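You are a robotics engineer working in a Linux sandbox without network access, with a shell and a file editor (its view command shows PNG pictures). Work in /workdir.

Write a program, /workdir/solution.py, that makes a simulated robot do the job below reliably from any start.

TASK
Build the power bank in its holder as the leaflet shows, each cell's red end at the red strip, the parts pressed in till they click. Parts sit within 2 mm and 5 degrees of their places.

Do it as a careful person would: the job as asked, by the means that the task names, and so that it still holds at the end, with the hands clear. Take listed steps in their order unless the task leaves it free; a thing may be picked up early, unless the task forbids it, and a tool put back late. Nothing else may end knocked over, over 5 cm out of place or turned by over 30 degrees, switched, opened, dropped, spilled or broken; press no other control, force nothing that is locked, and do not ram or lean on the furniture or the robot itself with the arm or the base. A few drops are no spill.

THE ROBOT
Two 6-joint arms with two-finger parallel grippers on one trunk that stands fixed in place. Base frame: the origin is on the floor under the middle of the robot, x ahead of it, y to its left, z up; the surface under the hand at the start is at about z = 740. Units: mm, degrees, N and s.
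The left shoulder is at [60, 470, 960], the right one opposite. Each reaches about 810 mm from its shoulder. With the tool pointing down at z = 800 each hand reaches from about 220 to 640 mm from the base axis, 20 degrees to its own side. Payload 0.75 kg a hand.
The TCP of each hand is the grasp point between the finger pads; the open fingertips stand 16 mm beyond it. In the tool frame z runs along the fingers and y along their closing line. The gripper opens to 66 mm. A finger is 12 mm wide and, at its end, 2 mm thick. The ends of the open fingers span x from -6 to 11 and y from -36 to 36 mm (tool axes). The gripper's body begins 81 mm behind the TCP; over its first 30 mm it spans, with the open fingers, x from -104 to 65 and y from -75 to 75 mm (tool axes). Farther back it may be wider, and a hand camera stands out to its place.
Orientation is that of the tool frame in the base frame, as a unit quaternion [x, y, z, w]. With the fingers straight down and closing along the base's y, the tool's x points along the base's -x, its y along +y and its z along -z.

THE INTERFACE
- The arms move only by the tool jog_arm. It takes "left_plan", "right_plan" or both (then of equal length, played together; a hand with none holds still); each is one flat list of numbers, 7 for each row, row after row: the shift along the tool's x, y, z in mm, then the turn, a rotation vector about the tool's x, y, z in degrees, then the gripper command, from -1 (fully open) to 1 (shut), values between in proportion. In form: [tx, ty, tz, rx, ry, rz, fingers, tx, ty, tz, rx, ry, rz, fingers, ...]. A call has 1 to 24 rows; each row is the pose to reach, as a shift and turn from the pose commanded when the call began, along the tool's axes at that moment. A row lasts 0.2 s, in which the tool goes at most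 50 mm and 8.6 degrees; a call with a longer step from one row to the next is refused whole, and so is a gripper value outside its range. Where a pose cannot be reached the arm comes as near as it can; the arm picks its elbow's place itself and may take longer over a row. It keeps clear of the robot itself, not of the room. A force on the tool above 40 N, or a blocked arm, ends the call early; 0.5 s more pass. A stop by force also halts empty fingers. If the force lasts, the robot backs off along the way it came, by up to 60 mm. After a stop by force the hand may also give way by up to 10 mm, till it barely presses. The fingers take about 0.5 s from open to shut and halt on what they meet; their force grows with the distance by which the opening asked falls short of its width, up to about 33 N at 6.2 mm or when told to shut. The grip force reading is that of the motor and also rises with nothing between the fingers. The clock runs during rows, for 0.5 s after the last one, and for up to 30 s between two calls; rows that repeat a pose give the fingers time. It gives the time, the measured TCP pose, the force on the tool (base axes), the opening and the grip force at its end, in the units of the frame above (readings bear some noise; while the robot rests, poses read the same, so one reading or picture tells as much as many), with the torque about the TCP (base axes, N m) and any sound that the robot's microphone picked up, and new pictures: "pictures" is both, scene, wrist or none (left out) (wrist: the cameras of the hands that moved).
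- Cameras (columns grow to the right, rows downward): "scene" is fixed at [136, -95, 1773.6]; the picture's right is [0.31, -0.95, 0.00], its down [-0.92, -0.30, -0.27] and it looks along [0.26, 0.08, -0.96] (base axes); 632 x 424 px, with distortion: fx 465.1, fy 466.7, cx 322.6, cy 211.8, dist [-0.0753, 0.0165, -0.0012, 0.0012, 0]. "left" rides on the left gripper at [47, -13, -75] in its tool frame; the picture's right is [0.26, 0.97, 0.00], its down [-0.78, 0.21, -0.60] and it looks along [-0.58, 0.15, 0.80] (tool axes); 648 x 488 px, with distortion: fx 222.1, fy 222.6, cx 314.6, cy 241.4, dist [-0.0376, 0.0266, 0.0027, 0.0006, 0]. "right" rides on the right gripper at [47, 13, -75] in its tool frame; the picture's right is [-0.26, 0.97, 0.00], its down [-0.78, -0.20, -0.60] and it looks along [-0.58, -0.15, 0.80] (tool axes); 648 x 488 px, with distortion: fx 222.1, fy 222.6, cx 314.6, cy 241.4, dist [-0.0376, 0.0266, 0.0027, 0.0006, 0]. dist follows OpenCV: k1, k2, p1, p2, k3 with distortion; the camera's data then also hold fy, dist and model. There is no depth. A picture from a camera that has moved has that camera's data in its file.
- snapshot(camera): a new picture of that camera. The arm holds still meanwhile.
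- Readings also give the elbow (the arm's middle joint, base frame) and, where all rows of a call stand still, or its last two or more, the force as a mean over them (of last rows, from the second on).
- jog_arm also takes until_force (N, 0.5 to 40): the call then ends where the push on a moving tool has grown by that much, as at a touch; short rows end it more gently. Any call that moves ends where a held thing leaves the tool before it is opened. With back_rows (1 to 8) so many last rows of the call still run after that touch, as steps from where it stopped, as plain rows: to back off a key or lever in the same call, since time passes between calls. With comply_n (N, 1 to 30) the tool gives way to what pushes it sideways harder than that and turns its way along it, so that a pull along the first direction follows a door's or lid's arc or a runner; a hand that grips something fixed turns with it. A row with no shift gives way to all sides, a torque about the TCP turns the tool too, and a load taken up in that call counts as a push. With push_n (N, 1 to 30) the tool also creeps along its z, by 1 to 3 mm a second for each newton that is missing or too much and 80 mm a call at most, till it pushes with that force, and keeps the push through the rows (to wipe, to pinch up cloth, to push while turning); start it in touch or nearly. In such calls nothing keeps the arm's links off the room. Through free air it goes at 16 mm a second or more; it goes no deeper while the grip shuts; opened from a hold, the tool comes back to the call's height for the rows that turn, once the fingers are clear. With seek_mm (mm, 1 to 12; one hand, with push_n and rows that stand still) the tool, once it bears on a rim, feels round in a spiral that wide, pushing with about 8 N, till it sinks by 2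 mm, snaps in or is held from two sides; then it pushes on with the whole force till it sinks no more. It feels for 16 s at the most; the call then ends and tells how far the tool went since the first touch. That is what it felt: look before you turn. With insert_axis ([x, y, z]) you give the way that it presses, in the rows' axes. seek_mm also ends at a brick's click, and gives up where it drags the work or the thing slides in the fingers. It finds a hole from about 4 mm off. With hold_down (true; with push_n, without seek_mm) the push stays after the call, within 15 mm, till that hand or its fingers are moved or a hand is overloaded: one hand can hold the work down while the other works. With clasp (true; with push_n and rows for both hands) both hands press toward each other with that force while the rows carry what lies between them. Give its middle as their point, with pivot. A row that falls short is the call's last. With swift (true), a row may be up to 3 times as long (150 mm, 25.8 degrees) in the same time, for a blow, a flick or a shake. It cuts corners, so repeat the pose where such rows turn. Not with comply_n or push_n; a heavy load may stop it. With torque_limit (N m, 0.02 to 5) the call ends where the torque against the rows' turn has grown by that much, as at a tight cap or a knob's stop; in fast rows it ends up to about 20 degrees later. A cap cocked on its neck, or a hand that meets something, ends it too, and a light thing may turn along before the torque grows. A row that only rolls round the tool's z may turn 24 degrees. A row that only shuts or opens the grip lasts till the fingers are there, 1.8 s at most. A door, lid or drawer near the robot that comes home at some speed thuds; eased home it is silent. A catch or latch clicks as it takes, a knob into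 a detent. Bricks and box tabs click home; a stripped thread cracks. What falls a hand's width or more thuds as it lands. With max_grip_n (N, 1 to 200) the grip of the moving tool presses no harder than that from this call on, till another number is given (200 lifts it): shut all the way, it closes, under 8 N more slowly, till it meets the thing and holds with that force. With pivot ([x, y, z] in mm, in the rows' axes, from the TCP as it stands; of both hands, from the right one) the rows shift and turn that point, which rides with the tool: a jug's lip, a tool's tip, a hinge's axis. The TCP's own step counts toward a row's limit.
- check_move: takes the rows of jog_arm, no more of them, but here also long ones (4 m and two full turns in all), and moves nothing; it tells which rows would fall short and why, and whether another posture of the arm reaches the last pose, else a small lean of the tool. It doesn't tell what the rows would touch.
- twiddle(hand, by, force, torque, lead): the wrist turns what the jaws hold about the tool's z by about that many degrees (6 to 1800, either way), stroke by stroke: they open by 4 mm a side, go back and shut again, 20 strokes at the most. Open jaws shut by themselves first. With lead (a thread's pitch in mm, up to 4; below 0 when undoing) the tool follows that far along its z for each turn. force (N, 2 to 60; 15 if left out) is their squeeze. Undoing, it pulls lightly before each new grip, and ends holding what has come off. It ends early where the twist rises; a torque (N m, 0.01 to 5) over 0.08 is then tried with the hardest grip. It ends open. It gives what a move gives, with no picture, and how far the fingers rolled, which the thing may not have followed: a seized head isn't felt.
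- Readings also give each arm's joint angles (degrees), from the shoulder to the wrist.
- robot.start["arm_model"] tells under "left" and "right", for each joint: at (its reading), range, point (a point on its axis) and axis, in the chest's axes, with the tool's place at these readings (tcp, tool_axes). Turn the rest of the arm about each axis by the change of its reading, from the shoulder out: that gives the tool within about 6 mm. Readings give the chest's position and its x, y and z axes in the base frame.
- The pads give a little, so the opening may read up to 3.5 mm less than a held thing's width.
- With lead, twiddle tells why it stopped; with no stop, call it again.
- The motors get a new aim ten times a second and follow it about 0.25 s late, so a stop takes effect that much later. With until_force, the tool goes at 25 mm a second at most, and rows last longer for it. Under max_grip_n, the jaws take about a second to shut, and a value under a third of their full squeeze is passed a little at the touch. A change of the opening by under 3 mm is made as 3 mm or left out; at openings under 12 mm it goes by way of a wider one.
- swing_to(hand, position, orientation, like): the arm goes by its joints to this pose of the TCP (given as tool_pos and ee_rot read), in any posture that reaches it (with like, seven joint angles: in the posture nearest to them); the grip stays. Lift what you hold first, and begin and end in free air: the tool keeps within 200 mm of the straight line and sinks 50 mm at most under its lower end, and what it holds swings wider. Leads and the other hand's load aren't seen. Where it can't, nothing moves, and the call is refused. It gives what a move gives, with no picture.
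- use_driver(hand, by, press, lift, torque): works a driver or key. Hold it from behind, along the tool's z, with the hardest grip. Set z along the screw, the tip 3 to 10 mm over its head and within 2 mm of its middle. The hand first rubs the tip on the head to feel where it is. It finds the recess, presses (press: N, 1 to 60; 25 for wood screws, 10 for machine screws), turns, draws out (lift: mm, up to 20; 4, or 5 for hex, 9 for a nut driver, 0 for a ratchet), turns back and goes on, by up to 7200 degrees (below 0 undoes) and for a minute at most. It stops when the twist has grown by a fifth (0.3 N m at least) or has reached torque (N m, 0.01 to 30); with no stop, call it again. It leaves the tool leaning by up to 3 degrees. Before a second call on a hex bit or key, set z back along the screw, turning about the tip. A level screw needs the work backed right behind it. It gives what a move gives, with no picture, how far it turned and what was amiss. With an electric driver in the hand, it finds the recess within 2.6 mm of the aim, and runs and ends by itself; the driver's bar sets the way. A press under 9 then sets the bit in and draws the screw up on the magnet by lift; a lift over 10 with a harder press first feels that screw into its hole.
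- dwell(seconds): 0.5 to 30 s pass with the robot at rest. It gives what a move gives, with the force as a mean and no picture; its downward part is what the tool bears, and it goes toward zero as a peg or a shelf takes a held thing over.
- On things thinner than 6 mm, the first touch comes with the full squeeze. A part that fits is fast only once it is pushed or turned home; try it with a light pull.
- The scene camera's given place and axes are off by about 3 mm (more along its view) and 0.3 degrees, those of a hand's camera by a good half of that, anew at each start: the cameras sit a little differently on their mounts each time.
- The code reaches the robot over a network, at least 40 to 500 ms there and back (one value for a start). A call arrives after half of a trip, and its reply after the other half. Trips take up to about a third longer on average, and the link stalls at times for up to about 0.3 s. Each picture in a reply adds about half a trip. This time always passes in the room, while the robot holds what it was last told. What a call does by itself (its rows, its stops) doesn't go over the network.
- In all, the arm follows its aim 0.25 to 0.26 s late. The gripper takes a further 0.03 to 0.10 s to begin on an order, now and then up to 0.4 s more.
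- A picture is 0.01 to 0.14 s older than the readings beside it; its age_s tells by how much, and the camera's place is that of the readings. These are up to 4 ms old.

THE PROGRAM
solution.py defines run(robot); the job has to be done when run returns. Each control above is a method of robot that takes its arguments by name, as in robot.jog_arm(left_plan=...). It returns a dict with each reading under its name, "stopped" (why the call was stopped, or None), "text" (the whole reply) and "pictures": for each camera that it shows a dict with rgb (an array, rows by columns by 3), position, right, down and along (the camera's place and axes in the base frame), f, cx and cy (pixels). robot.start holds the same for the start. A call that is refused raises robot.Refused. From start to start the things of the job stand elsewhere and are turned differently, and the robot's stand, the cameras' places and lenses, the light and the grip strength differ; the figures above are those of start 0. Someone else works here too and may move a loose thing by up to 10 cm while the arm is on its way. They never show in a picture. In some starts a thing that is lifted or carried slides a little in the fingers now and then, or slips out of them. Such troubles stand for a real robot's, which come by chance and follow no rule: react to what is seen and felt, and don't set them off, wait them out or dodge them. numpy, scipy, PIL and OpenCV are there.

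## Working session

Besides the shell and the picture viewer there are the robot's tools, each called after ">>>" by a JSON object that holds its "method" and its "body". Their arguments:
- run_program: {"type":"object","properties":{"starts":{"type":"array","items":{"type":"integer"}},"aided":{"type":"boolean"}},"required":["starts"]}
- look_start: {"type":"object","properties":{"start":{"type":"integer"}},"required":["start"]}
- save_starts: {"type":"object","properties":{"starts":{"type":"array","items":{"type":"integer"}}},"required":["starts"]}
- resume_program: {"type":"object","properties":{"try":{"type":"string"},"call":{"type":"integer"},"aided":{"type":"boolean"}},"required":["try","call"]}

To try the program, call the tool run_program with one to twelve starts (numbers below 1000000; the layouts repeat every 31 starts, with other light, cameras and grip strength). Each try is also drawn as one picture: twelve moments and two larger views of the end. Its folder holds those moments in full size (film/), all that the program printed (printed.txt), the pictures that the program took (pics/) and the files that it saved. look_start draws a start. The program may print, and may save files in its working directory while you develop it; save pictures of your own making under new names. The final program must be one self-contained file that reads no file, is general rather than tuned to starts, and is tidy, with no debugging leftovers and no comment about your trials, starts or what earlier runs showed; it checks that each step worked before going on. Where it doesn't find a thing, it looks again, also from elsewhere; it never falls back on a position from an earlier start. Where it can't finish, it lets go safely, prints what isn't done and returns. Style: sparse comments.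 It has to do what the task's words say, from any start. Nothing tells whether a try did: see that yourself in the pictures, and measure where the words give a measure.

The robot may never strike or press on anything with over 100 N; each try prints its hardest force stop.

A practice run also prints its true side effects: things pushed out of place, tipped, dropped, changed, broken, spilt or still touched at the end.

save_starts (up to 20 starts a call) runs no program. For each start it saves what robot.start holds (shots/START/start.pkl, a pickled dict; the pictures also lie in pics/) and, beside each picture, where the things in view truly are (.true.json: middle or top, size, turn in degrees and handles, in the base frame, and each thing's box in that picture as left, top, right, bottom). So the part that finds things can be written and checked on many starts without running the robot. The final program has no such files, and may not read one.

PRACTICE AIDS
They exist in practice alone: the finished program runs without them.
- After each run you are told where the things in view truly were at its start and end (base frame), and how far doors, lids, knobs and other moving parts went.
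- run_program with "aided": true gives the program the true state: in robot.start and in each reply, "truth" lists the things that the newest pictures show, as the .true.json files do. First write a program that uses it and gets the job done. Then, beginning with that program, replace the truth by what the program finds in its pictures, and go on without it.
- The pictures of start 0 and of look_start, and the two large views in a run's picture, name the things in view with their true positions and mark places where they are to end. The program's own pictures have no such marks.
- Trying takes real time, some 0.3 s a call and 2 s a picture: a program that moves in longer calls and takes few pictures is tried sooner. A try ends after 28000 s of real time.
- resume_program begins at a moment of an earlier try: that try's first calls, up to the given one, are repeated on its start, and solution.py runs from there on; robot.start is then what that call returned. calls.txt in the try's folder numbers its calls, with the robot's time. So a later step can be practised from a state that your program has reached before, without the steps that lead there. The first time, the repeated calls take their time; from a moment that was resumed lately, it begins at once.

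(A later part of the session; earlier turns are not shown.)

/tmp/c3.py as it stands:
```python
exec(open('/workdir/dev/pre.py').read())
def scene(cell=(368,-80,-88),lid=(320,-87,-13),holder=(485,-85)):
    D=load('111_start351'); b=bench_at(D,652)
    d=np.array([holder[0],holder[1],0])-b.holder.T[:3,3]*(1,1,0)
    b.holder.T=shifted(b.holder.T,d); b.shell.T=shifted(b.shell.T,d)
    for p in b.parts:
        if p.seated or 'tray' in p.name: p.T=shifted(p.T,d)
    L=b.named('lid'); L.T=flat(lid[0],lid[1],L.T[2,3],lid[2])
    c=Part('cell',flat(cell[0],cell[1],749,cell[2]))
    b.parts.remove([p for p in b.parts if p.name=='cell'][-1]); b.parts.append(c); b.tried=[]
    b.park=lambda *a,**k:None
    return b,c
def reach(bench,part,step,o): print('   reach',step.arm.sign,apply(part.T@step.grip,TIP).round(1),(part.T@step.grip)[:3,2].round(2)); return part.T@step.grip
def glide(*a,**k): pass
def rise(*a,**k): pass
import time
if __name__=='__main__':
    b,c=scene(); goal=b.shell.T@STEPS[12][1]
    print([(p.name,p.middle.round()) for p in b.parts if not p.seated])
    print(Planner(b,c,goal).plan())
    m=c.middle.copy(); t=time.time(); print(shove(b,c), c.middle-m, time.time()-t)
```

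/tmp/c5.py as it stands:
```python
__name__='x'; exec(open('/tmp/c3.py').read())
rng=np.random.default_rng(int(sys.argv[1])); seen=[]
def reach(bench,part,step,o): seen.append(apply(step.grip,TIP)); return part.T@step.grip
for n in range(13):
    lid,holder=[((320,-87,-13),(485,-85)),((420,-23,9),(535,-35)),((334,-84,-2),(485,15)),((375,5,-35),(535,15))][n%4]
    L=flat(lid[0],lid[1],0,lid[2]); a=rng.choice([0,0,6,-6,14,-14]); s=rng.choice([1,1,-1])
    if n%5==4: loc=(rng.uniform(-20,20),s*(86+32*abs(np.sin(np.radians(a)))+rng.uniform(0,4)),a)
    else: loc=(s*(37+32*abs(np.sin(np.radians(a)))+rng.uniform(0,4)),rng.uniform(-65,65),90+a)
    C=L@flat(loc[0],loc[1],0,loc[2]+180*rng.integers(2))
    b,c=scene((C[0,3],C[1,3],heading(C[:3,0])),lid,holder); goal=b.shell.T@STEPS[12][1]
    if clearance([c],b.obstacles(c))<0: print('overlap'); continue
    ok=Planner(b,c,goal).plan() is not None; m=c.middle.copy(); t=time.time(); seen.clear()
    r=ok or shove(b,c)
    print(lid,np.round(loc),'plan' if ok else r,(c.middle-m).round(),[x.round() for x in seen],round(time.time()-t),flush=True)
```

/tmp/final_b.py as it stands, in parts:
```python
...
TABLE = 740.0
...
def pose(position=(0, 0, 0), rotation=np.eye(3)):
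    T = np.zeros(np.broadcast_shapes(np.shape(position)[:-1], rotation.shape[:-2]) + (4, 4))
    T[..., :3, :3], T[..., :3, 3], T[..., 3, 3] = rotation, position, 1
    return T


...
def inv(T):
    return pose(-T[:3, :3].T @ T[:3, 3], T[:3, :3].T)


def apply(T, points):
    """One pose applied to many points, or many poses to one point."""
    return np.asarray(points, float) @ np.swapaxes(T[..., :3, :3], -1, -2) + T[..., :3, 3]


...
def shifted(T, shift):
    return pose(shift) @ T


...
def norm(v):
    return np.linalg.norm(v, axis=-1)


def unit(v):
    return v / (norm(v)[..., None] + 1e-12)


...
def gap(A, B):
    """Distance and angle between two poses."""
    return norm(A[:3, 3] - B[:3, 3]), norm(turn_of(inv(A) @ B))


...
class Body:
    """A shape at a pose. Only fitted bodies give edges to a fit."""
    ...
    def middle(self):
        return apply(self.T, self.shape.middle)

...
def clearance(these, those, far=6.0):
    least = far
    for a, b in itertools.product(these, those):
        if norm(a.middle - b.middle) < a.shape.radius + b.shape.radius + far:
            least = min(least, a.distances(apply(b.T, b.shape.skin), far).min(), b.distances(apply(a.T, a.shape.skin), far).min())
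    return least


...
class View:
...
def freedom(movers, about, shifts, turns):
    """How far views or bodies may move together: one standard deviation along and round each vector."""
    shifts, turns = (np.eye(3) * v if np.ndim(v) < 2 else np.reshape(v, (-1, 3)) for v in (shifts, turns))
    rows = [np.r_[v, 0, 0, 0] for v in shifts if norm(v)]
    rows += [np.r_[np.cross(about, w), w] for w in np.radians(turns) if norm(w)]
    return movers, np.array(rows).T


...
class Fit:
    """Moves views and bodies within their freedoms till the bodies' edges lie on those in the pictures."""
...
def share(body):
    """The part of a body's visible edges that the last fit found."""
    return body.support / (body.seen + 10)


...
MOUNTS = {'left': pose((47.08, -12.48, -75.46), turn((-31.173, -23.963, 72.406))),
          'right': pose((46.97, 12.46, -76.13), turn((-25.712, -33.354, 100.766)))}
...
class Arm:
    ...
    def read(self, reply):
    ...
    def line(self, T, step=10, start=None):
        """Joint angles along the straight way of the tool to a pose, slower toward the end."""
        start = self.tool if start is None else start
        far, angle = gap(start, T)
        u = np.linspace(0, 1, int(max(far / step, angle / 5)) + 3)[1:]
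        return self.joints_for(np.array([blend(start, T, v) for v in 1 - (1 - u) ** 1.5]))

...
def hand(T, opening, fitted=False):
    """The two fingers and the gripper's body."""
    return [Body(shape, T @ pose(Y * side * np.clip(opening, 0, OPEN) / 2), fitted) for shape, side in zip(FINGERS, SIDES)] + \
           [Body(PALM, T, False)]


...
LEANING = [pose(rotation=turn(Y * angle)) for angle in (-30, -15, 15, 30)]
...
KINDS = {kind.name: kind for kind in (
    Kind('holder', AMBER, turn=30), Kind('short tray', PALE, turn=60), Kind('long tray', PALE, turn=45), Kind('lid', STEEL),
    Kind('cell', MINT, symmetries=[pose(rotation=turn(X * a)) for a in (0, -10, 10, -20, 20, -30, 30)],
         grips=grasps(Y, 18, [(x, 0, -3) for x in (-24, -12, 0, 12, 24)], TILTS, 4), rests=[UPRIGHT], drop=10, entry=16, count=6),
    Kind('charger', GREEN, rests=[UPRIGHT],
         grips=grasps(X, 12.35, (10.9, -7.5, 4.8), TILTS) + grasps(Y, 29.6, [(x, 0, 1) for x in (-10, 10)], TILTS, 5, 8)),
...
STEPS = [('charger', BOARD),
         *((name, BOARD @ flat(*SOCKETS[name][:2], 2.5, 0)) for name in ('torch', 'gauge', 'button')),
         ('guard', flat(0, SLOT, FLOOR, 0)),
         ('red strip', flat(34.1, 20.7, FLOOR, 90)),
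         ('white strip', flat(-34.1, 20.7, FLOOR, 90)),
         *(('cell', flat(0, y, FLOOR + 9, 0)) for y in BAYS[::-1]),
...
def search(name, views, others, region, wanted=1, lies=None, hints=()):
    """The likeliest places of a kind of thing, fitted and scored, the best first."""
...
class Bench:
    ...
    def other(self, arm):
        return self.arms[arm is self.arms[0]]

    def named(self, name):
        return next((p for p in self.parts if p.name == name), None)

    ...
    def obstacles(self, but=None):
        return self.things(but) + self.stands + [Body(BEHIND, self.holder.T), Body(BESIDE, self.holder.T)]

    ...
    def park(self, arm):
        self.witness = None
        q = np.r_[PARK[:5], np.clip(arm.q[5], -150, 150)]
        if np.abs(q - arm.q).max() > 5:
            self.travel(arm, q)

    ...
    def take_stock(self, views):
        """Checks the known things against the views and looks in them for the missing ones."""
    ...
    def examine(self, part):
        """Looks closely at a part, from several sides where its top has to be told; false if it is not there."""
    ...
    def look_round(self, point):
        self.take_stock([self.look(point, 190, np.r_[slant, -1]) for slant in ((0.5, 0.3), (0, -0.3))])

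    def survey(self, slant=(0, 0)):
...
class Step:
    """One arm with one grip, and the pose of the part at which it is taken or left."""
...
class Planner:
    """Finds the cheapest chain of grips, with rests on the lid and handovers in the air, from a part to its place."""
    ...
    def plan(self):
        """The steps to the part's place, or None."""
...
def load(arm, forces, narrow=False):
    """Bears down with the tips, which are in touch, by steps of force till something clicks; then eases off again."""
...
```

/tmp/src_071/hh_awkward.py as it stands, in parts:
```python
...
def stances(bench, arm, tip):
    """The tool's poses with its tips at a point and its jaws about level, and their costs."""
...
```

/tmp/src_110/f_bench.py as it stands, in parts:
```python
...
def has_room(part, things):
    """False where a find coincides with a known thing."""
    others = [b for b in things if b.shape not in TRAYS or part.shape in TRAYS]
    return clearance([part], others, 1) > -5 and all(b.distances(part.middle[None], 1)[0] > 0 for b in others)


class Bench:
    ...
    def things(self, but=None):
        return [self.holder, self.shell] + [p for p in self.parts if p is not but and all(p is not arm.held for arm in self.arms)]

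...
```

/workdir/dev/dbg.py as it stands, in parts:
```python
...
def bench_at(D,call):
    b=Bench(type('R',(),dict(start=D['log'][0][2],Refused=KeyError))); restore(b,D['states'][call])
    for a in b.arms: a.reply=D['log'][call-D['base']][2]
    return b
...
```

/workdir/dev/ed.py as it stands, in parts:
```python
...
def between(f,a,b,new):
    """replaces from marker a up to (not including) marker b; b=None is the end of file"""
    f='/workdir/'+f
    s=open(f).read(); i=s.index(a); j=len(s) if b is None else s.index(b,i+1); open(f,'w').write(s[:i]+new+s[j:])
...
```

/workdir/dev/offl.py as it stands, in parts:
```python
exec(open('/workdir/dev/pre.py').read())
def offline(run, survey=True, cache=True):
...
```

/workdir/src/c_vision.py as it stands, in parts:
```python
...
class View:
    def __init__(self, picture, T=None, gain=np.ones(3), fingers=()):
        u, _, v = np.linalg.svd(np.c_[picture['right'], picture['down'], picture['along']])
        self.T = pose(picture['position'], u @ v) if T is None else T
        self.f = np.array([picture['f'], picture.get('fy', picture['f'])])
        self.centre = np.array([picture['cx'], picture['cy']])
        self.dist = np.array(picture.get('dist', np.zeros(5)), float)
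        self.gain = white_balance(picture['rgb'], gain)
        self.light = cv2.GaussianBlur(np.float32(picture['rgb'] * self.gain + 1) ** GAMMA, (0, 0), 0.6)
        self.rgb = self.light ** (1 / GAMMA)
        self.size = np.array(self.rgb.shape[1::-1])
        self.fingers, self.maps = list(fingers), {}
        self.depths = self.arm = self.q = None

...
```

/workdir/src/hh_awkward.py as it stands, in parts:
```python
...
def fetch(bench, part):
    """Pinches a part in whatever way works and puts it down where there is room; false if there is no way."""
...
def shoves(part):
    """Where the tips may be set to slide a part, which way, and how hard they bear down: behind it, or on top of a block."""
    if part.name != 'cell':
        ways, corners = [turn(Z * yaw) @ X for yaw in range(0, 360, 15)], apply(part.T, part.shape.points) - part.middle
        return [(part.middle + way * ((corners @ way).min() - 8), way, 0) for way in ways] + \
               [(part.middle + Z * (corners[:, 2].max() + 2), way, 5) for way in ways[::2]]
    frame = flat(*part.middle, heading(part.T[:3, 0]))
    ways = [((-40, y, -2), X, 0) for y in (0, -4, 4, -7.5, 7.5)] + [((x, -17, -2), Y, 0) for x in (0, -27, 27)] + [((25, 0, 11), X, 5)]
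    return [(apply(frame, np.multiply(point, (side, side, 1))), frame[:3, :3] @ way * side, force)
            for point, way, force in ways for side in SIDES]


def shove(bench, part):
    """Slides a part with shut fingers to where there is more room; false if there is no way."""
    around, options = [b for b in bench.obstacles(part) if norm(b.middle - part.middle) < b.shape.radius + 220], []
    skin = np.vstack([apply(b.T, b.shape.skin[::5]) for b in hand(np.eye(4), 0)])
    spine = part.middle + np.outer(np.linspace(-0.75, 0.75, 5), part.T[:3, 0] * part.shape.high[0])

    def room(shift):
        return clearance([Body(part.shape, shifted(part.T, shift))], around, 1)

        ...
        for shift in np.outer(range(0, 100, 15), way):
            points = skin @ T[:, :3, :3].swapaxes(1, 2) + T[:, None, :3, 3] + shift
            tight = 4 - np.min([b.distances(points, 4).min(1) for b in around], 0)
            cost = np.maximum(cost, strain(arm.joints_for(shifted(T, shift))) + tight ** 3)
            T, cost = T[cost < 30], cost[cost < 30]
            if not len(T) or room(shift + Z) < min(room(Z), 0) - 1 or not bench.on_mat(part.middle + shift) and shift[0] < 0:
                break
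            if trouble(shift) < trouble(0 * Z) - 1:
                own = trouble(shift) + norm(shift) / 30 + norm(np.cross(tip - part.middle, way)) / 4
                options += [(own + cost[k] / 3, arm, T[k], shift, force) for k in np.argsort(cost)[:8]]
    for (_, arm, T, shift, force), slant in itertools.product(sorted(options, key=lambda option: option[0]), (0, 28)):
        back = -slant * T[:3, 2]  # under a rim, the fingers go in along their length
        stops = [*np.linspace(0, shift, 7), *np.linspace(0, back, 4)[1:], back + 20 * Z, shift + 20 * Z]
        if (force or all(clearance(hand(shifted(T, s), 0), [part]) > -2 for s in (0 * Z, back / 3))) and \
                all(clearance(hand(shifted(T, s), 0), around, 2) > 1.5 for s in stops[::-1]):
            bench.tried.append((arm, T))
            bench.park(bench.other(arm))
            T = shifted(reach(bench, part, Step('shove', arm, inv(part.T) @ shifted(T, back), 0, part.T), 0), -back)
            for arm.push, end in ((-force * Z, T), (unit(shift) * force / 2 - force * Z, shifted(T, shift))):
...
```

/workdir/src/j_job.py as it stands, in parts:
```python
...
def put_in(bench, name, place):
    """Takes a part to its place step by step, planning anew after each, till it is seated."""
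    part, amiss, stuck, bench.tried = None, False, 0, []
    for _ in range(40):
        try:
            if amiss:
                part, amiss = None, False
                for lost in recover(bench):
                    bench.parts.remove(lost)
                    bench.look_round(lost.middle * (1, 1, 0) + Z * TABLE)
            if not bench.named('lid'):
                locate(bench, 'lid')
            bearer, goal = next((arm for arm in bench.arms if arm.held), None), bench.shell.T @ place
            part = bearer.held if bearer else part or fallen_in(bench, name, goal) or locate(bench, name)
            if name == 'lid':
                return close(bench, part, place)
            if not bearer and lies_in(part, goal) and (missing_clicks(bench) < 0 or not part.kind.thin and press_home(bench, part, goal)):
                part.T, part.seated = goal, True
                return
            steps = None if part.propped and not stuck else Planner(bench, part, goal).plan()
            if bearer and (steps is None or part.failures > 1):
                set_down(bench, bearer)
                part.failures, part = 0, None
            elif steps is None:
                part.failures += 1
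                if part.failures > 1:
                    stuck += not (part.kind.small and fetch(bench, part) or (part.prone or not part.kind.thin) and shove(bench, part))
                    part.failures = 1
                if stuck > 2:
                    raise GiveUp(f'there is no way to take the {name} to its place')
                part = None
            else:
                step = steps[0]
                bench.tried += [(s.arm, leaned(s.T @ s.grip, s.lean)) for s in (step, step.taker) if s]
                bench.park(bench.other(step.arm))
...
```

```bash
cd /workdir; python - <<'EOF'
exec(open('/workdir/dev/pre.py').read())
import json
for s in ['runs/111_start351','runs/112_start1023']:
    f=sorted(_g.glob(s+'/pics/*scene.png'))
    print(f[:2])
d=json.load(open('start0/pics/000_scene.json')); rgb=cv2.imread('start0/pics/000_scene.png')
R=np.array([d['right'],d['down'],d['along']]); K=np.array([[d['f'],0,d['cx']],[0,d['fy'],d['cy']],[0,0,1]])
xs,ys=np.mgrid[800:150:-1,500:-500:-1]; P=np.c_[xs.ravel(),ys.ravel(),np.full(xs.size,740)].astype(float)
px=cv2.projectPoints((P-d['position'])@R.T,np.zeros(3),np.zeros(3),K,np.array(d['dist'],float))[0].reshape(*xs.shape,2).astype(np.float32)
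im=cv2.remap(rgb,px[...,0],px[...,1],cv2.INTER_LINEAR)
for x in range(200,800,50): cv2.line(im,(0,800-x),(30,800-x),(0,0,255),1); cv2.putText(im,str(x),(32,804-x),0,0.4,(0,0,255),1)
cv2.imwrite('/tmp/v.png',im)
EOF
cat src/i_lid.py | sed -n 1,100p
```

```text
['runs/111_start351/pics/000_scene.png']
['runs/112_start1023/pics/000_scene.png']


# ---------------------------------------------------------------- the lid, which is too wide for one hand

CLASP = 6.0
STAND = Shape([box(-32, 32, -77, 77, -20, 11, PALE, True)], 20)


def clasp_for(bench, arm, lid, places):
    """The tool's pose in the lid's frame with the pad of the outer finger on the arm's own end of the lid."""
    options, around = [], bench.obstacles(lid)
    for tilt, lean, flip, up in itertools.product(range(16, 48, 4), range(-24, 25, 4), SIDES, (0, 3)):
        z = turn(-Y * lean) @ turn(-X * tilt * arm.sign) @ -Z
        x = unit(np.cross(z, Y)) * flip
        R = np.c_[x, np.cross(z, x), z]
        T = pose((0, 92 * arm.sign, 6 + up) - R @ (TIP + Y * OPEN / 2 * np.sign(R[1, 1]) * arm.sign), R)
        cost = strain(arm.joints_for(places @ T)).max() + (lean / 10) ** 2 + ((tilt - 15) / 15) ** 2 + (x[0] < 0) + 3 * up
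        options += [(cost, T)] * bool(np.isfinite(cost))
    for room, (_, T) in itertools.product((1, -2), sorted(options, key=lambda option: option[0])):
        if all(clearance(h[2:], around) > room + 4 and clearance(h[:2], around) > room for h in (hand(P @ T, OPEN) for P in places)):
            return T
    raise GiveUp('the lid cannot be reached')


def carry(holds, poses, step=8, pictures='wrist', free=True):
    """Takes both hands through poses of the lid; their push turns with it."""
    for arm in holds:
        arm.push = -poses[-1][:3, 1] * arm.sign * norm(arm.push)
    paths = {arm: [arm.tool] + [T @ hold for T in poses] for arm, hold in holds.items()}
    counts = [int(max(max(np.divide(gap(*tools[k:k + 2]), (step, 3))) for tools in paths.values())) + 2 for k in range(len(poses))]
    move({arm: arm.joints_for(np.array([blend(A, B, u) for A, B, n in zip(tools, tools[1:], counts) for u in np.arange(1, n + 1) / n]))
          for arm, tools in paths.items()}, pictures, free, 2)


def find_lid(bench, lid, holds, marks=()):
    """Fits the lid between the hands, corrects their poses by the marks, and gives their poses in its frame."""
    views, bodies = [bench.view(arm) for arm in bench.arms], bench.scene([lid, *marks])
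    cameras = [view.T for view in views]
    T = blend(*(arm.tool @ inv(hold) for arm, hold in holds.items()), 0.5)
    span, own = bench.arms[0].tip - bench.arms[1].tip, np.subtract(*(apply(T @ hold, TIP) for hold in holds.values()))
    lid.T = turned(T, np.degrees(np.cross(unit(own), unit(span))), apply(T, lid.shape.middle))
    for size in (1.5, 4):
        freedoms = [freedom([view], arm.tip, 0.6, 0.2) for view, arm in zip(views, bench.arms)]
        freedoms += [freedom([lid], lid.middle, size, lid.T[:3, :3].T * [[size / 2], [1.5 * size], [size / 2]])]
        freedoms += [freedom(views + [lid], lid.middle, (2, 2, 0), (0, 0, 0.6))] * bool(marks)
        Fit([(view, bodies) for view in views], freedoms, (int(10 * size), 8, 3))
        if share(lid) > 0.55:
            for arm, view, camera in zip(bench.arms, views, cameras):
                arm.local = view.T @ inv(camera) @ arm.local
            return {arm: inv(lid.T) @ arm.tool for arm in bench.arms}
    raise Setback('the lid is not between the hands')


def bear(bench, lid, force):
    """Changes the force with which the hands press on the lid's ends."""
    aims = {}
    for arm in bench.arms:
        push = -lid.T[:3, 1] * arm.sign * force
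        aims[arm] = arm.aim + np.outer(np.r_[np.linspace(0, 1, 8)[1:], 1], arm.give(arm.q, push - arm.push))
        arm.push = push
    send(aims, 'wrist')


def lay_lid(bench, lid, place):
    """Carries the lid between both hands and sets it on the shell."""
    raised, above = flat(*lid.T[:2, 3], place[2, 3] + 28, heading(lid.T[:3, 0])), shifted(place, Z * 28)
    places = np.array([lid.T, *(blend(raised, above, u) for u in np.linspace(0, 1, 7)), place])
    holds, marks = {arm: clasp_for(bench, arm, lid, places) for arm in bench.arms}, bench.landmarks()

    def backed(distance):
        return {arm: shifted(hold, Y * arm.sign * distance) for arm, hold in holds.items()}
    for arm in sorted(bench.arms, key=lambda arm: -arm.q[1]):
        arm.grip = OPEN
        bench.travel(arm, shifted(lid.T @ backed(10)[arm], Z * 30), 'wrist')
        if not take_bearing(bench, arm, [lid], 4):
            raise Setback('the lid is not where it was')
    carry(backed(6), [lid.T])
    if not all([take_bearing(bench, arm, [lid]) for arm in bench.arms]):
        raise Setback('the lid is not where it was')
    for distance in (3, 2.5, 0):
        carry(backed(distance), [lid.T], 2, 'none', distance > 0)
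    bear(bench, lid, CLASP)
    holds = find_lid(bench, lid, holds)
    if abs(lid.T[2, 3] - TABLE - 20) < 4 and gap(lid.T, place)[0] > 50:
        bench.stands.append(Body(STAND, lid.T))
    carry(holds, [shifted(lid.T, Z * 18), raised], 5)
    for u in np.linspace(0, 1, int(gap(raised, above)[1] / 8) + 2)[1:]:
        holds = find_lid(bench, lid, holds)
        carry(holds, [blend(raised, above, u)], 10)
    for height in (16, 8, 6, 6, 6, 6):
        holds = find_lid(bench, lid, holds, marks)
        off = overhang(lid, place)
        if np.abs(off[:, :2]).max() < 1.3 and off[:, 2].max() < 10:
            break
        carry(holds, [shifted(place, Z * height)], 3)
    carry(holds, [place], 2, free=False)
    holds = find_lid(bench, lid, holds, marks)
    bear(bench, lid, 0)
    carry(backed(10), [lid.T, shifted(lid.T, Z * 28)], 4, 'none', False)
```

View /tmp/v.png

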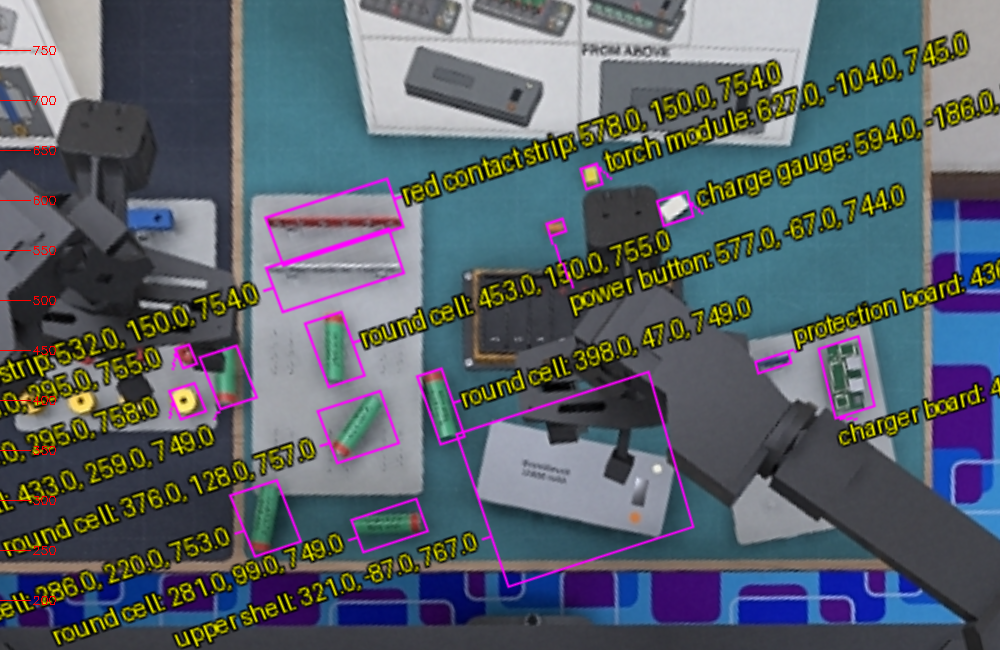

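```bash
cd /workdir; ./e <<'EOF'
K='src/hh_awkward.py'
s=open(K).read()
i=s.index("    for (_, arm, T, shift, force), slant in")
s=s[:i]+'''    return any(slide(bench, part, *option[1:]) for option in sorted(options, key=lambda option: option[0]))


def nudge_lid(bench, part):
    """Slides the lid with its stand away from a part that lies at its rim; false if that is no help."""
    lid = bench.named('lid')
    place = apply(inv(lid.T), part.middle)[:2]
    side = (np.abs(place) - lid.shape.high[:2]).argmax()
    way = -lid.T[:3, side] * np.sign(place[side])
    moved, tip = Body(lid.shape, shifted(lid.T, way * 24)), lid.middle - way * (lid.shape.high[side] + 8)
    if part.foot > lid.foot or clearance([part], [lid], 12) > 11 or clearance([moved], bench.obstacles(lid)) < 2:
        return False
    options = [(cost + 10 * (T[:3, 2] @ way - 0.3) ** 2, arm, T) for arm in bench.arms for T, cost in zip(*stances(bench, arm, tip))]
    done = any(slide(bench, lid, arm, T, way * 30, 0) for _, arm, T in sorted(options, key=lambda option: option[0])[:200])
    return done and bench.examine(lid)
'''
s=s.replace('''def shove(bench, part):''','''def slide(bench, part, arm, T, shift, force):
    """Sets the shut fingers at a pose and shifts them with a part; false if something is in their way."""
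    around, stops = bench.obstacles(part), [*np.linspace(shift, 0, 7), 20 * Z, shift + 20 * Z]
    if not force and clearance(hand(T, 0), [part]) < -2 or any(clearance(hand(shifted(T, s), 0), around, 2) < 1.5 for s in stops):
        return False
    bench.tried.append((arm, T))
    bench.park(bench.other(arm))
    T = reach(bench, part, Step('shove', arm, inv(part.T) @ T, 0, part.T), 0)
    for arm.push, end in ((-force * Z, T), (unit(shift) * force / 2 - force * Z, shifted(T, shift))):
        glide(arm, end, step=3, free=False)
    arm.push, part.T = np.zeros(3), shifted(part.T, shift)
    rise(arm, 40)
    return True


def shove(bench, part):''')
s=s.replace("norm(np.cross(tip - part.middle, way)) / 4\n","norm(np.cross(tip - part.middle, way)) / 4 + force / 2\n")
s=s.replace("behind it, or on top of a block.","behind it, or on top of it.")
open(K,'w').write(s)
sub(J,"stuck += not (part.kind.small and fetch(bench, part) or (part.prone or not part.kind.thin) and shove(bench, part))",
"""stuck += not (part.kind.small and fetch(bench, part) or nudge_lid(bench, part) or
                                  (part.prone or not part.kind.thin) and shove(bench, part))""")
EOF
grep -n "shove\|fetch" dev/trace.py; sed -i "s/^\(traced('shove'.*\)$/\1\ntraced('nudge_lid',lambda r,c,*a,**k: say(0,'NUDGE',r))/" dev/trace.py; sed -n 23,36p dev/trace.py; grep -n "nudge" dev/trace.py
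```

```text
50:traced('fetch',lambda r,*a:say(0,'FETCH',r))
51:traced('shove',lambda r,c,b,p:say(0,'SHOVE',r,(p.middle-c).round()),lambda b,p:p.middle)
def traced(name,after,before=None):
    obj,_,attr=name.rpartition('.'); f=getattr(globals()[obj],attr) if obj else globals()[attr]
    def g(*a,**k):
        c=before(*a,**k) if before else None
        try: r=f(*a,**k)
        except Setback as e:
            if not hasattr(e,'told'): e.told=1; say(0,'SETBACK in',name,str(e)[:110])
            raise
        after(r,c,*a,**k); return r
    setattr(globals()[obj],attr,g) if obj else globals().__setitem__(attr,g)
def tilt_of(T): return angle_between(T[:3,2],-Z)
traced('Planner.plan',lambda r,c,s:say(1,'PLAN',s.part.name,r and ' '.join('%s:%s/%.0f@%.0f%s'%(x.what,x.arm.side[0],tilt_of(x.T@x.grip),apply(x.grip,TIP)[0],'L%d'%x.lean if x.lean else '') for x in r)))
traced('find_hold',lambda r,c,b,a,*_:say(2,' hold d',(apply(a.hold@inv(c),TIP)-TIP).round(1),turn_of(a.hold@inv(c)).round(1),'sh %.2f op %.1f'%(share(a.held),a.opening),tr(a.held)),lambda b,a,*_:a.hold)
def _tb(r,c,b,a,m,*_):
52:traced('nudge_lid',lambda r,c,*a,**k: say(0,'NUDGE',r))
```

```bash
cd /workdir; ./mk r5 "sts=[('113_start1023',864)],steps=[12,13],loud=1,fails=4,withdraw=1,pre='b.link.clicks=9'"; sed -i 's/    r=ok or shove(b,c)/    b.examine=lambda p:True; r=ok or nudge_lid(b,c) and "nudge %s"%(Planner(b,c,goal).plan() is not None) or shove(b,c)/' /tmp/c5.py; export OMP_NUM_THREADS=1 OPENBLAS_NUM_THREADS=1; (timeout 560 python /tmp/c5.py 1 > /tmp/o1 2>&1 &) ; timeout 560 python /tmp/c5.py 2 > /tmp/o2 2>&1; sleep 15; cat /tmp/o1 /tmp/o2
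```

```text
(320, -87, -13) [ 44. -46.  96.] nudge True [0. 0. 0.] [array([47., -0.,  7.])] 1
(420, -23, 9) [46. 43. 76.] nudge True [0. 0. 0.] [array([47.,  0.,  7.])] 1
overlap
(375, 5, -35) [-46.  37. 104.] nudge True [0. 0. 0.] [array([-47.,   0.,   7.])] 0
(320, -87, -13) [-2. 87.  0.] nudge True [0. 0. 0.] [array([  0., 100.,   7.])] 1
(420, -23, 9) [-41.  33.  96.] False [0. 0. 0.] [] 23
(334, -84, -2) [39. 62. 90.] nudge True [0. 0. 0.] [array([47.,  0.,  7.])] 0
(375, 5, -35) [ 47. -29.  76.] nudge True [0. 0. 0.] [array([47.,  0.,  7.])] 0
(320, -87, -13) [ 49.   2. 104.] nudge True [0. 0. 0.] [array([47., -0.,  7.])] 0
(420, -23, 9) [11. 88.  0.] nudge True [0. 0. 0.] [array([  0., 100.,   7.])] 1
(334, -84, -2) [-45.   4. 104.] nudge True [0. 0. 0.] [array([-47.,  -0.,   7.])] 0
(375, 5, -35) [43. 46. 96.] nudge True [0. 0. 0.] [array([47.,  0.,  7.])] 1
(320, -87, -13) [46. 41. 76.] nudge True [0. 0. 0.] [array([47., -0.,  7.])] 0
(420, -23, 9) [ 40. -41.  90.] nudge True [0. 0. 0.] [array([47.,  0.,  7.])] 1
(334, -84, -2) [46. 20. 76.] nudge True [0. 0. 0.] [array([47.,  0.,  7.])] 1
(375, 5, -35) [42. 22. 84.] nudge True [0. 0. 0.] [array([47.,  0.,  7.])] 1
(320, -87, -13) [  5.  98. -14.] nudge True [0. 0. 0.] [array([  0., 100.,   7.])] 1
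overlap
(334, -84, -2) [44. 36. 84.] nudge True [0. 0. 0.] [array([47.,  0.,  7.])] 0
(375, 5, -35) [-39.  25.  90.] nudge True [0. 0. 0.] [array([-47.,   0.,   7.])] 0
(320, -87, -13) [ 45. -39. 104.] nudge True [0. 0. 0.] [array([47., -0.,  7.])] 0
(420, -23, 9) [ 14.  96. -14.] nudge True [0. 0. 0.] [array([  0., 100.,   7.])] 1
(334, -84, -2) [42. 12. 96.] nudge True [0. 0. 0.] [array([47.,  0.,  7.])] 1
(375, 5, -35) [48. 15. 76.] nudge True [0. 0. 0.] [array([47.,  0.,  7.])] 1
(320, -87, -13) [-39.  25.  90.] nudge True [0. 0. 0.] [array([-47.,   0.,   7.])] 1
```

>>> {"method": "resume_program", "body": {"try": "113_start1023", "call": 864, "aided": true}}

```text
start 1023: the program ran to its end; ended at 2497 s after 79 calls; force stops 0; side effects: none; picture: runs/114_start1023/film.png
truly, at the start (base frame, mm): red contact strip middle [578.0, 150.0, 754.0], turned -90.0 degrees; white contact strip middle [532.0, 150.0, 754.0], turned -90.0 degrees; protection board middle [436.0, -268.0, 754.0], turned -80.0 degrees; round cell middle [286.0, 220.0, 753.0], turned 79.0 degrees; round cell middle [376.0, 128.0, 757.0], turned 56.0 degrees; round cell middle [281.0, 99.0, 749.0], turned -178.0 degrees; round cell middle [433.0, 259.0, 749.0], turned -89.0 degrees; round cell middle [453.0, 150.0, 755.0], turned -90.0 degrees; round cell middle [398.0, 47.0, 749.0], turned -78.0 degrees; charger board middle [424.0, -354.0, 759.0], turned -84.0 degrees; charge gauge middle [594.0, -186.0, 745.0], turned 37.0 degrees; power button middle [577.0, -67.0, 744.0], turned 90.0 degrees; torch module middle [627.0, -104.0, 745.0], turned 94.0 degrees; upper shell middle [321.0, -87.0, 767.0], turned -102.0 degrees; parts board middle [460.0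, 150.0, 746.0], turned -90.0 degrees; thumb nut middle [400.0, 295.0, 758.0], turned -90.0 degrees
truly, at the end (base frame, mm): upper shell middle [485.0, -85.0, 773.0], turned -90.0 degrees; thumb nut middle [400.0, 445.0, 758.0], turned -90.0 degrees; thumb nut middle [400.0, 395.0, 758.0], turned -90.0 degrees; rubber cushion middle [448.0, 445.0, 755.0], turned -90.0 degrees; stop peg middle [492.0, 445.0, 760.0], turned -90.0 degrees; rubber cushion middle [448.0, 395.0, 755.0], turned -90.0 degrees; stop peg middle [492.0, 395.0, 760.0], turned -90.0 degrees; thumb nut middle [400.0, 345.0, 758.0], turned -90.0 degrees; rubber cushion middle [448.0, 345.0, 755.0], turned -90.0 degrees; stop peg middle [492.0, 345.0, 760.0], turned -90.0 degrees; clamp base middle [475.0, 595.0, 770.0], turned -90.0 degrees; parts board middle [490.0, 370.0, 748.0], turned -90.0 degrees; thumb nut middle [400.0, 295.0, 758.0], turned -90.0 degrees; cross bar middle [535.0, 370.0, 759.0], turned 0.0 degrees; parts board middle [373.0, -315.0, 747.0], turned -80.0 degrees; rubber cushion middle [448.0, 295.0, 755.0], turned -90.0 degrees
865 EXAMINE cell True [364.5 -74.9 749.5] z[-0.    0.02  1.  ] h-88 true [368 -80 749] t153 y2 737-761
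865 PLAN cell None
866 EXAMINE cell True [364.4 -74.8 749.6] z[-0.    0.02  1.  ] h-88 true [368 -80 749] t153 y2 737-761
866 PLAN cell None
875 EXAMINE lid True [293.3 -79.9 765.9] z[-0.01 -0.01  1.  ] h-7 true [297 -83 767] t0 y-97 760-773
875 NUDGE True
876 EXAMINE cell True [364.6 -74.7 749.4] z[-0.   -0.01  1.  ] h-88 true [368 -80 749] t152 y1 737-761
876 PLAN cell pick:r/18@0 seat:r/16@0
883 PLAN cell seat:r/15@0
894  touch [-1.1  0.7  7. ] ends [-1.1  0.8  8.1] [-1.1  0.6  5.9] true [485  -9 776] t132 y88 762-789
905  load True 1 [-0.1 -4.2 -4.8] [-2.4, -4.4, 12.5] 
907  pressed home cell True
907 DONE cell
908 EXAMINE lid True [293.3 -79.6 766.2] z[-0.01 -0.01  1.  ] h-7 true [297 -83 767] t0 y-97 760-773
908  clasp left [ 0.06 -0.41 -0.91] [ 1.   -0.    0.07] [0.1 0.1 0.1 0.1 0.1 0.1 0.1 0.3 0.3]
908  clasp right [ 0.    0.28 -0.96] [ 1. -0.  0.] [0.2 0.1 0.1 0.1 0.1 0.1 0.1 0.1 0.1]
917  lid [-188.6    0.6   -5.7] [ 0.7 -0.5 -7.3] sh 0.58 0.00 [-1.3 61.2 18.1] [ -0.1 -59.3  13.5] true [297 -83 767] t0 y-98 760-773
918  lid [-190.5   -0.6   24.5] [-0.2 -0.5 -6.8] sh 0.60 0.00 [-4.3 61.2 17.5] [  0.2 -59.5  13.5] true [294 -84 796] t1 y-97 788-804
919  lid [-2.4  1.9 26. ] [ 0.  -1.1 -1. ] sh 0.87 0.67 [-1.6 61.1 18.2] [ -0.8 -59.1  12.2] true [483 -83 797] t0 y-91 790-804
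920  lid [-1.  -0.3 13.3] [-0.8  0.1  0.2] sh 0.90 0.72 [-1.7 61.  18.2] [ -0.7 -59.   12.3] true [484 -85 786] t2 y-90 777-795
921  lid [0.7 0.3 7.9] [-0.7 -0.2  0.3] sh 0.87 0.83 [-1.7 60.8 18.2] [ -0.8 -59.1  12.7] true [486 -84 781] t1 y-90 773-789
922  lid [1.1 0.7 1.3] [-0.  -0.4  0.1] sh 0.89 0.82 [-1.5 60.7 18.3] [ -0.8 -59.1  12.6] true [487 -84 775] t0 y-90 767-782
926  overhang [-0.  -0.9  1.3] [-0.4 -0.9  1. ] 0.99 true [485 -85 774] t0 y-89 767-781
938  load True 3 [-0.1  0.2 -1. ] [0.5, 0.1, 24.7] 
939 DONE lid
steps ce907 li939 | clicks 11 calls 943 cpu 32
```

```bash
cd /workdir; sed -n '/    def region/,/^$/p;/    def viewpoint/,/    def scene/p' src/f_bench.py; cat > /tmp/c6.py <<'EOF'
__name__='x'; exec(open('/tmp/c3.py').read())
import json
D=load('113_start1023'); b=bench_at(D,864); b.tried=[]
b.parts=[p for p in b.parts if not (p.name=='cell' and (not p.seated or p.middle[1]>-85))]
views=[]
for n in ('757_right','767_right','758_right'):
    p=json.load(open(f'runs/112_start1023/pics/{n}.json')); p['rgb']=cv2.imread(f'runs/112_start1023/pics/{n}.png')[...,::-1].copy()
    T=pose(p['position'],np.array([p['right'],p['down'],p['along']]).T)
    tool=T@inv(MOUNTS['right'])
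    v=View(p,T,fingers=hand(tool,{'757_right':42,'767_right':18,'758_right':27}[n])[:2])
    for size,re in ((12,(40,20,10)),(3,(10,5,3))):
        bodies=[b.holder,b.shell,b.named('lid')]+[p for p in b.parts if p.seated or 'tray' in p.name]
        for x in bodies: x.fitted=True
        Fit([(v,bodies)],[freedom([v]+v.fingers,T[:3,3],size/2,size/3)],re)
    print(n,share(b.holder),share(b.named('lid')),gap(v.T,T)); views.append(v)
for lies in (KINDS['cell'].lies,LEANING):
    for p in search('cell',views,b.things(),lambda p:norm((p-(440,-45,0))[:,:2])<60,2,lies):
        print(p.middle.round(),p.T[:3,0].round(2),round(p.score,2),share(p),has_room(p,b.things()))
        b.parts.append(p); st=Planner(b,p,b.shell.T@STEPS[9][1]).plan(); b.parts.remove(p); print('   ',st and [(s.what,s.arm.sign) for s in st])
EOF
timeout 500 python /tmp/c6.py
```

```text
    def viewpoint(self, arm, target, distance, direction, busy=()):
        """The cost and the posture at which the camera sees a point clear of the fingers, looking about along a direction."""
        R = np.tile(turn(Z * heading(target - arm.shoulder)) @ attitudes(3)[::2, ::3].reshape(-1, 3, 3), (3, 1, 1))
        rays, farther = R @ arm.mount[:3, :3] @ unit(np.array([0, -0.4, 1])), np.repeat([0, 20, 45], len(R) // 3)
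        T = pose(target - rays * (distance + farther)[:, None] - R @ arm.mount[:3, 3], R)
        q, around = arm.joints_for(T), self.obstacles()
        cost = self.strain(arm, T) + (norm(rays - unit(direction)) / 0.25) ** 2 + np.abs(q - arm.q).max(1) / 100 + farther / 20
        outline = np.vstack([apply(b.T, b.shape.points) for b in hand(np.eye(4), arm.grip)])
        cost[(T[:, 2, :3] @ outline.T).min(1) + T[:, 2, 3] < TABLE + 22] = np.inf
        for k in np.argsort(cost)[:200]:
            bodies = hand(T[k], arm.grip)
            if np.isfinite(cost[k]) and clearance(bodies, around, 11) > 10 and clearance(bodies, busy, 26) > 25:
                return cost[k], q[k]
        return np.inf, None

    def view(self, arm):
        other = self.other(arm)
        if arm.side not in arm.reply.get('pictures', {}) or arm.reply['t'] < other.reply['t']:
            moved = max(arm.reply['t'], other.reply['t'])
            arm.reply = dict(send({arm: [arm.aim]}, 'wrist'), t=moved)  # unlike a snapshot, this also tells what is heard
        hands = hand(arm.tool, arm.opening)[:2] + hand(other.tool, other.opening)
        view = View(arm.reply['pictures'][arm.side], arm.camera_at(arm.q), arm.gain, hands)
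        arm.gain, view.arm, view.q = view.gain, arm, arm.q
        return view

    def look(self, target, distance, direction=-Z, arms=None):
        """A view of a point, taken by the arm that does it best."""
        arms = arms or [arm for arm in self.arms if not arm.held]
        options = [(*self.viewpoint(arm, np.array(target, float), distance, direction), arm) for arm in arms]
        _, q, arm = min(options, key=lambda option: option[0] + 2 * (option[2].q[1] < 0))
        if q is None:
            raise Setback('no posture gives a view')
        self.park(self.other(arm))
        self.travel(arm, q, 'wrist')
        return self.view(arm)

    def scene(self, fitted):
    def region(self, name):
        """Where on the table a kind of thing is looked for; the neighbour's kit and the leaflet lie beyond."""
        x, y = self.holder.T[:2, 3]
        far, left = x + (180 if KINDS[name].small else 210), y + (540 if name == 'cell' else 345)
        return lambda p: (p[:, 0] > 240) & (p[:, 0] < far) & (p[:, 1] > y - 470) & (p[:, 1] < left)

757_right 0.7586825290703578 0.9259737253728144 (np.float64(14.02292582830648), np.float64(5.4192406766415315))
767_right 0.596826615118833 0.8648060424850395 (np.float64(12.647580426843959), np.float64(5.559872921663653))
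758_right 0.5801125478906137 0.8988725607246154 (np.float64(12.877007390518596), np.float64(5.648562225085732))
[439. -19. 765.] [ 0.89 -0.21  0.39] 1.19 0.5198338938200007 False
    [('pick', -1), ('seat', -1)]
[436. -19. 767.] [ 0.89 -0.21  0.41] 1.17 0.5109950043384417 False
    [('pick', -1), ('seat', -1)]
[429. -17. 765.] [-0.92  0.21 -0.34] 0.68 0.38632097439247814 False
    [('pick', -1), ('seat', -1)]
[470. -89. 775.] [ 1.    0.04 -0.01] 0.61 0.6333208886035063 False
    [('pick', -1), ('seat', -1)]
[435. -19. 769.] [ 0.61 -0.21  0.77] 1.18 0.5472086644421067 True
    [('pick', 1), ('rest', 1), ('pick', -1), ('seat', -1)]
[431. -19. 774.] [ 0.98 -0.19  0.02] 0.83 0.34108953808332027 False
    [('pick', -1), ('seat', -1)]
[461. -86. 788.] [ 0.94  0.06 -0.34] 0.55 0.511057524593555 False
    [('pick', -1), ('seat', -1)]
```

```bash
cd /workdir; ./e <<'EOF'
K='src/hh_awkward.py'
sub(J,"""                    bench.look_round(lost.middle * (1, 1, 0) + Z * TABLE)
""","""                    bench.look_round(lost.middle * (1, 1, 0) + Z * TABLE)
                    if 0 < sum(p.name == lost.name for p in bench.parts) < lost.kind.count:  # unseen, it would get knocked about
                        bench.take_stock(bench.survey())
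""")
between(K,"    moved, tip = Body(lid.shape","    options = [(cost + 10","""    around, tip = bench.obstacles(lid), lid.middle - way * (lid.shape.high[side] + 8)
    far = next((far for far in (24, 16, 10) if clearance([Body(lid.shape, shifted(lid.T, way * far))], around) > 2), 0)
    if not far or part.foot > lid.foot or clearance([part], [lid], 12) > 11:
        return False
""")
sub(K,"way * 30, 0)","way * (far + 6), 0)")
EOF
./mk r8 "base=640,done=8,steps=[8,9],loud=1,fails=5"; sed -n 625,650p runs/112_start1023/calls.txt | awk '{printf "%s %s %s; ",$1,$2,$4}'
```

```text
625 1578.0 jog_arm; 626 1579.2 jog_arm; 627 1580.3 jog_arm; 628 1582.5 jog_arm; 629 1584.8 jog_arm; 630 1590.4 jog_arm; 631 1596.8 jog_arm; 632 1597.8 jog_arm; 633 1603.3 jog_arm; 634 1605.8 jog_arm; 635 1609.0 jog_arm; 636 1611.1 jog_arm; 637 1612.3 jog_arm; 638 1614.0 jog_arm; 639 1615.4 jog_arm; 640 1617.1 jog_arm; 641 1618.6 jog_arm; 642 1620.8 jog_arm; 643 1626.9 jog_arm; 644 1628.5 jog_arm; 645 1630.4 jog_arm; 646 1632.5 jog_arm; 647 1633.9 jog_arm; 648 1636.2 jog_arm; 649 1642.2 jog_arm; 650 1647.7 jog_arm; 
```

>>> {"method": "resume_program", "body": {"try": "112_start1023", "call": 640, "aided": true}}

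```text
start 1023: the program ran to its end; ended at 1900 s after 79 calls; force stops 1, the hardest at 40 N; side effects: pb cell is still touched; picture: runs/115_start1023/film.png
truly, at the start (base frame, mm): red contact strip middle [578.0, 150.0, 754.0], turned -90.0 degrees; white contact strip middle [532.0, 150.0, 754.0], turned -90.0 degrees; protection board middle [436.0, -268.0, 754.0], turned -80.0 degrees; round cell middle [286.0, 220.0, 753.0], turned 79.0 degrees; round cell middle [376.0, 128.0, 757.0], turned 56.0 degrees; round cell middle [281.0, 99.0, 749.0], turned -178.0 degrees; round cell middle [433.0, 259.0, 749.0], turned -89.0 degrees; round cell middle [453.0, 150.0, 755.0], turned -90.0 degrees; round cell middle [398.0, 47.0, 749.0], turned -78.0 degrees; charger board middle [424.0, -354.0, 759.0], turned -84.0 degrees; charge gauge middle [594.0, -186.0, 745.0], turned 37.0 degrees; power button middle [577.0, -67.0, 744.0], turned 90.0 degrees; torch module middle [627.0, -104.0, 745.0], turned 94.0 degrees; upper shell middle [321.0, -87.0, 767.0], turned -102.0 degrees; parts board middle [460.0, 150.0, 746.0], turned -90.0 degrees; thumb nut middle [400.0, 295.0, 758.0], turned -90.0 degrees
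truly, at the end (base frame, mm): red contact strip middle [519.0, -64.0, 767.0], turned -90.0 degrees; white contact strip middle [451.0, -65.0, 767.0], turned -90.0 degrees; protection board middle [484.0, -134.0, 767.0], turned 0.0 degrees; round cell middle [286.0, 220.0, 752.0], turned 78.0 degrees; round cell middle [261.0, -129.0, 794.0], turned -64.0 degrees; round cell middle [281.0, 99.0, 749.0], turned -178.0 degrees; round cell middle [433.0, 259.0, 749.0], turned -89.0 degrees; round cell middle [485.0, -120.0, 768.0], turned -89.0 degrees; round cell middle [437.0, -18.0, 772.0], turned -45.0 degrees; charger board middle [485.0, -157.0, 762.0], turned -91.0 degrees; charge gauge middle [485.0, -149.0, 768.0], turned -90.0 degrees; torch module middle [511.0, -161.0, 767.0], turned 89.0 degrees; upper shell middle [321.0, -87.0, 767.0], turned -102.0 degrees; parts board middle [373.0, -315.0, 747.0], turned -80.0 degrees; thumb nut middle [400.0, 445.0, 758.0], turned -90.0 degrees; lower shell middle [485.0, -85.0, 762.0], turned -90.0 degrees
673 STOCK short 0.70 [ 367 -324  748] | long  1.02 [422 122 746] | lid 0.58 [ 263 -103  767] | cell 1.26 [329  97 755] | cell 1.07 [254 208 752] | cell 0.79 [409 235 749] | cell 0.74 [262 197 786] | cell 0.69 [243  95 750]
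674 EXAMINE cell True [361.4 111.3 756.1] z[ 0.03 -0.02  1.  ] h145 true [369 117 755] t84 y60 745-765
674 PLAN cell pick:r/22@0 seat:r/4@0
686 PLAN cell seat:r/1@-1
688 SETBACK in seat the shell is not seen
691 PLAN cell seat:r/1@-1
692 SETBACK in seat the shell is not seen
695 PLAN cell seat:r/20@-1
696 SETBACK in seat the shell is not seen
699 PLAN cell seat:r/20@-1
700 SETBACK in seat the shell is not seen
703 PLAN cell rest:r/6@-1 pick:r/8@0 seat:r/12@0
704 SETBACK in rest the lid is not where it was
713 SETBACK in Bench.look no posture gives a view
715 STOCK long  1.11 [422 122 746] | cell 0.86 [266 -91 800] | cell 0.72 [255 208 753] | cell 0.79 [409 235 749] | cell 0.75 [262 197 787] | cell 0.81 [239  95 750] | short 0.99 [ 297 -333  748] | lid 1.17 [ 264 -102  765]
716 EXAMINE lid True [ 263.9 -102.5  764.3] z[-0.01 -0.01  1.  ] h-17 true [321 -87 767] t0 y-102 760-773
716 PLAN cell rest:r/6@-1 pick:r/7@0 seat:r/12@0
719 SETBACK in rest the lid is not where it was
719 GIVEUP too many setbacks
steps  | clicks 8 calls 719 cpu 60
```

```bash
cd /workdir; ./mk r8 "base=632,done=8,steps=[8,9],loud=1,fails=5"
```

```text
(no output)
```

>>> {"method": "resume_program", "body": {"try": "112_start1023", "call": 632, "aided": true}}

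```text
start 1023: the program ran to its end; ended at 2004 s after 146 calls; force stops 1, the hardest at 40 N; side effects: none; picture: runs/116_start1023/film.png
truly, at the start (base frame, mm): red contact strip middle [578.0, 150.0, 754.0], turned -90.0 degrees; white contact strip middle [532.0, 150.0, 754.0], turned -90.0 degrees; protection board middle [436.0, -268.0, 754.0], turned -80.0 degrees; round cell middle [286.0, 220.0, 753.0], turned 79.0 degrees; round cell middle [376.0, 128.0, 757.0], turned 56.0 degrees; round cell middle [281.0, 99.0, 749.0], turned -178.0 degrees; round cell middle [433.0, 259.0, 749.0], turned -89.0 degrees; round cell middle [453.0, 150.0, 755.0], turned -90.0 degrees; round cell middle [398.0, 47.0, 749.0], turned -78.0 degrees; charger board middle [424.0, -354.0, 759.0], turned -84.0 degrees; charge gauge middle [594.0, -186.0, 745.0], turned 37.0 degrees; power button middle [577.0, -67.0, 744.0], turned 90.0 degrees; torch module middle [627.0, -104.0, 745.0], turned 94.0 degrees; upper shell middle [321.0, -87.0, 767.0], turned -102.0 degrees; parts board middle [460.0, 150.0, 746.0], turned -90.0 degrees; thumb nut middle [400.0, 295.0, 758.0], turned -90.0 degrees
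truly, at the end (base frame, mm): red contact strip middle [519.0, -64.0, 767.0], turned -90.0 degrees; white contact strip middle [451.0, -64.0, 767.0], turned -90.0 degrees; protection board middle [485.0, -134.0, 767.0], turned 0.0 degrees; round cell middle [286.0, 220.0, 752.0], turned 78.0 degrees; round cell middle [485.0, -97.0, 768.0], turned -90.0 degrees; round cell middle [281.0, 99.0, 749.0], turned -178.0 degrees; round cell middle [433.0, 259.0, 749.0], turned -89.0 degrees; round cell middle [485.0, -119.0, 768.0], turned -89.0 degrees; round cell middle [485.0, -75.0, 767.0], turned 90.0 degrees; charger board middle [485.0, -156.0, 762.0], turned -90.0 degrees; charge gauge middle [485.0, -149.0, 768.0], turned -90.0 degrees; power button middle [460.0, -149.0, 768.0], turned 24.0 degrees; torch module middle [511.0, -160.0, 767.0], turned 89.0 degrees; upper shell middle [321.0, -87.0, 767.0], turned -103.0 degrees; lower shell middle [485.0, -85.0, 762.0], turned -90.0 degrees; parts board middle [321.0, -87.0, 756.0], turned -100.0 degrees
664 STOCK short 1.17 [ 373 -309  748] | long  1.12 [454 156 746] | lid 1.18 [318 -83 767] | cell 1.29 [364 123 755] | cell 1.03 [274 105 749] | cell 1.01 [279 226 753] | cell 0.97 [427 265 751] | cell 0.80 [430 -12 766]
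665 EXAMINE cell True [430.6 -13.1 772.1] z[-0.8   0.02  0.61] h179 true [437 -18 772] t70 y-45 738-806
665 PLAN cell pick:r/29@0 seat:r/20@0
668 SETBACK in pick the cell is not where it was
673 EXAMINE cell True [411.7 -19.  751.1] z[-0.24  0.09  0.97] h-19 true [424 -25 767] t96 y-1 739-794
673 PLAN cell pick:r/23@0 seat:r/4@0
682 PLAN cell None
686 SET DOWN
688 EXAMINE cell True [361.6 120.6 755.6] z[ 0.01 -0.01  1.  ] h151 true [369 117 755] t84 y60 745-765
688 PLAN cell pick:l/9@-12 rest:l/8@-12 pick:r/8@0 seat:r/4@0
700 PLAN cell rest:l/7@-13 pick:r/7@-13 seat:r/3@-13
706 PLAN cell pick:r/8@0 seat:r/4@0
716 PLAN cell seat:r/4@0
727  touch [-0.8  0.3  5.3] ends [-0.8  0.4  6.1] [-0.8  0.3  4.4] true [485 -97 774] t83 y-72 763-786
739  load True 2 [-1.3 -0.9 -6.1] [-4.7, -3.3, 18.0] 
741  pressed home cell True
741 DONE cell
742 EXAMINE cell True [ 520.7 -347.1  749.6] z[0.   0.02 1.  ] h-95 true [ 520 -355  749] t96 y-6 739-759
742 PLAN cell pick:r/17@0 seat:r/12@0
753 PLAN cell seat:r/11@-0
764  touch [-0.7  0.5  5.3] ends [-0.7  0.3  6. ] [-0.7  0.7  4.7] true [485 -76 775] t95 y97 764-785
776  load True 2 [-0.9 -0.2 -5.8] [-1.5, -1.8, 18.2] 
778  pressed home cell True
778 DONE cell
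steps ce741 ce778 | clicks 10 calls 778 cpu 45
```

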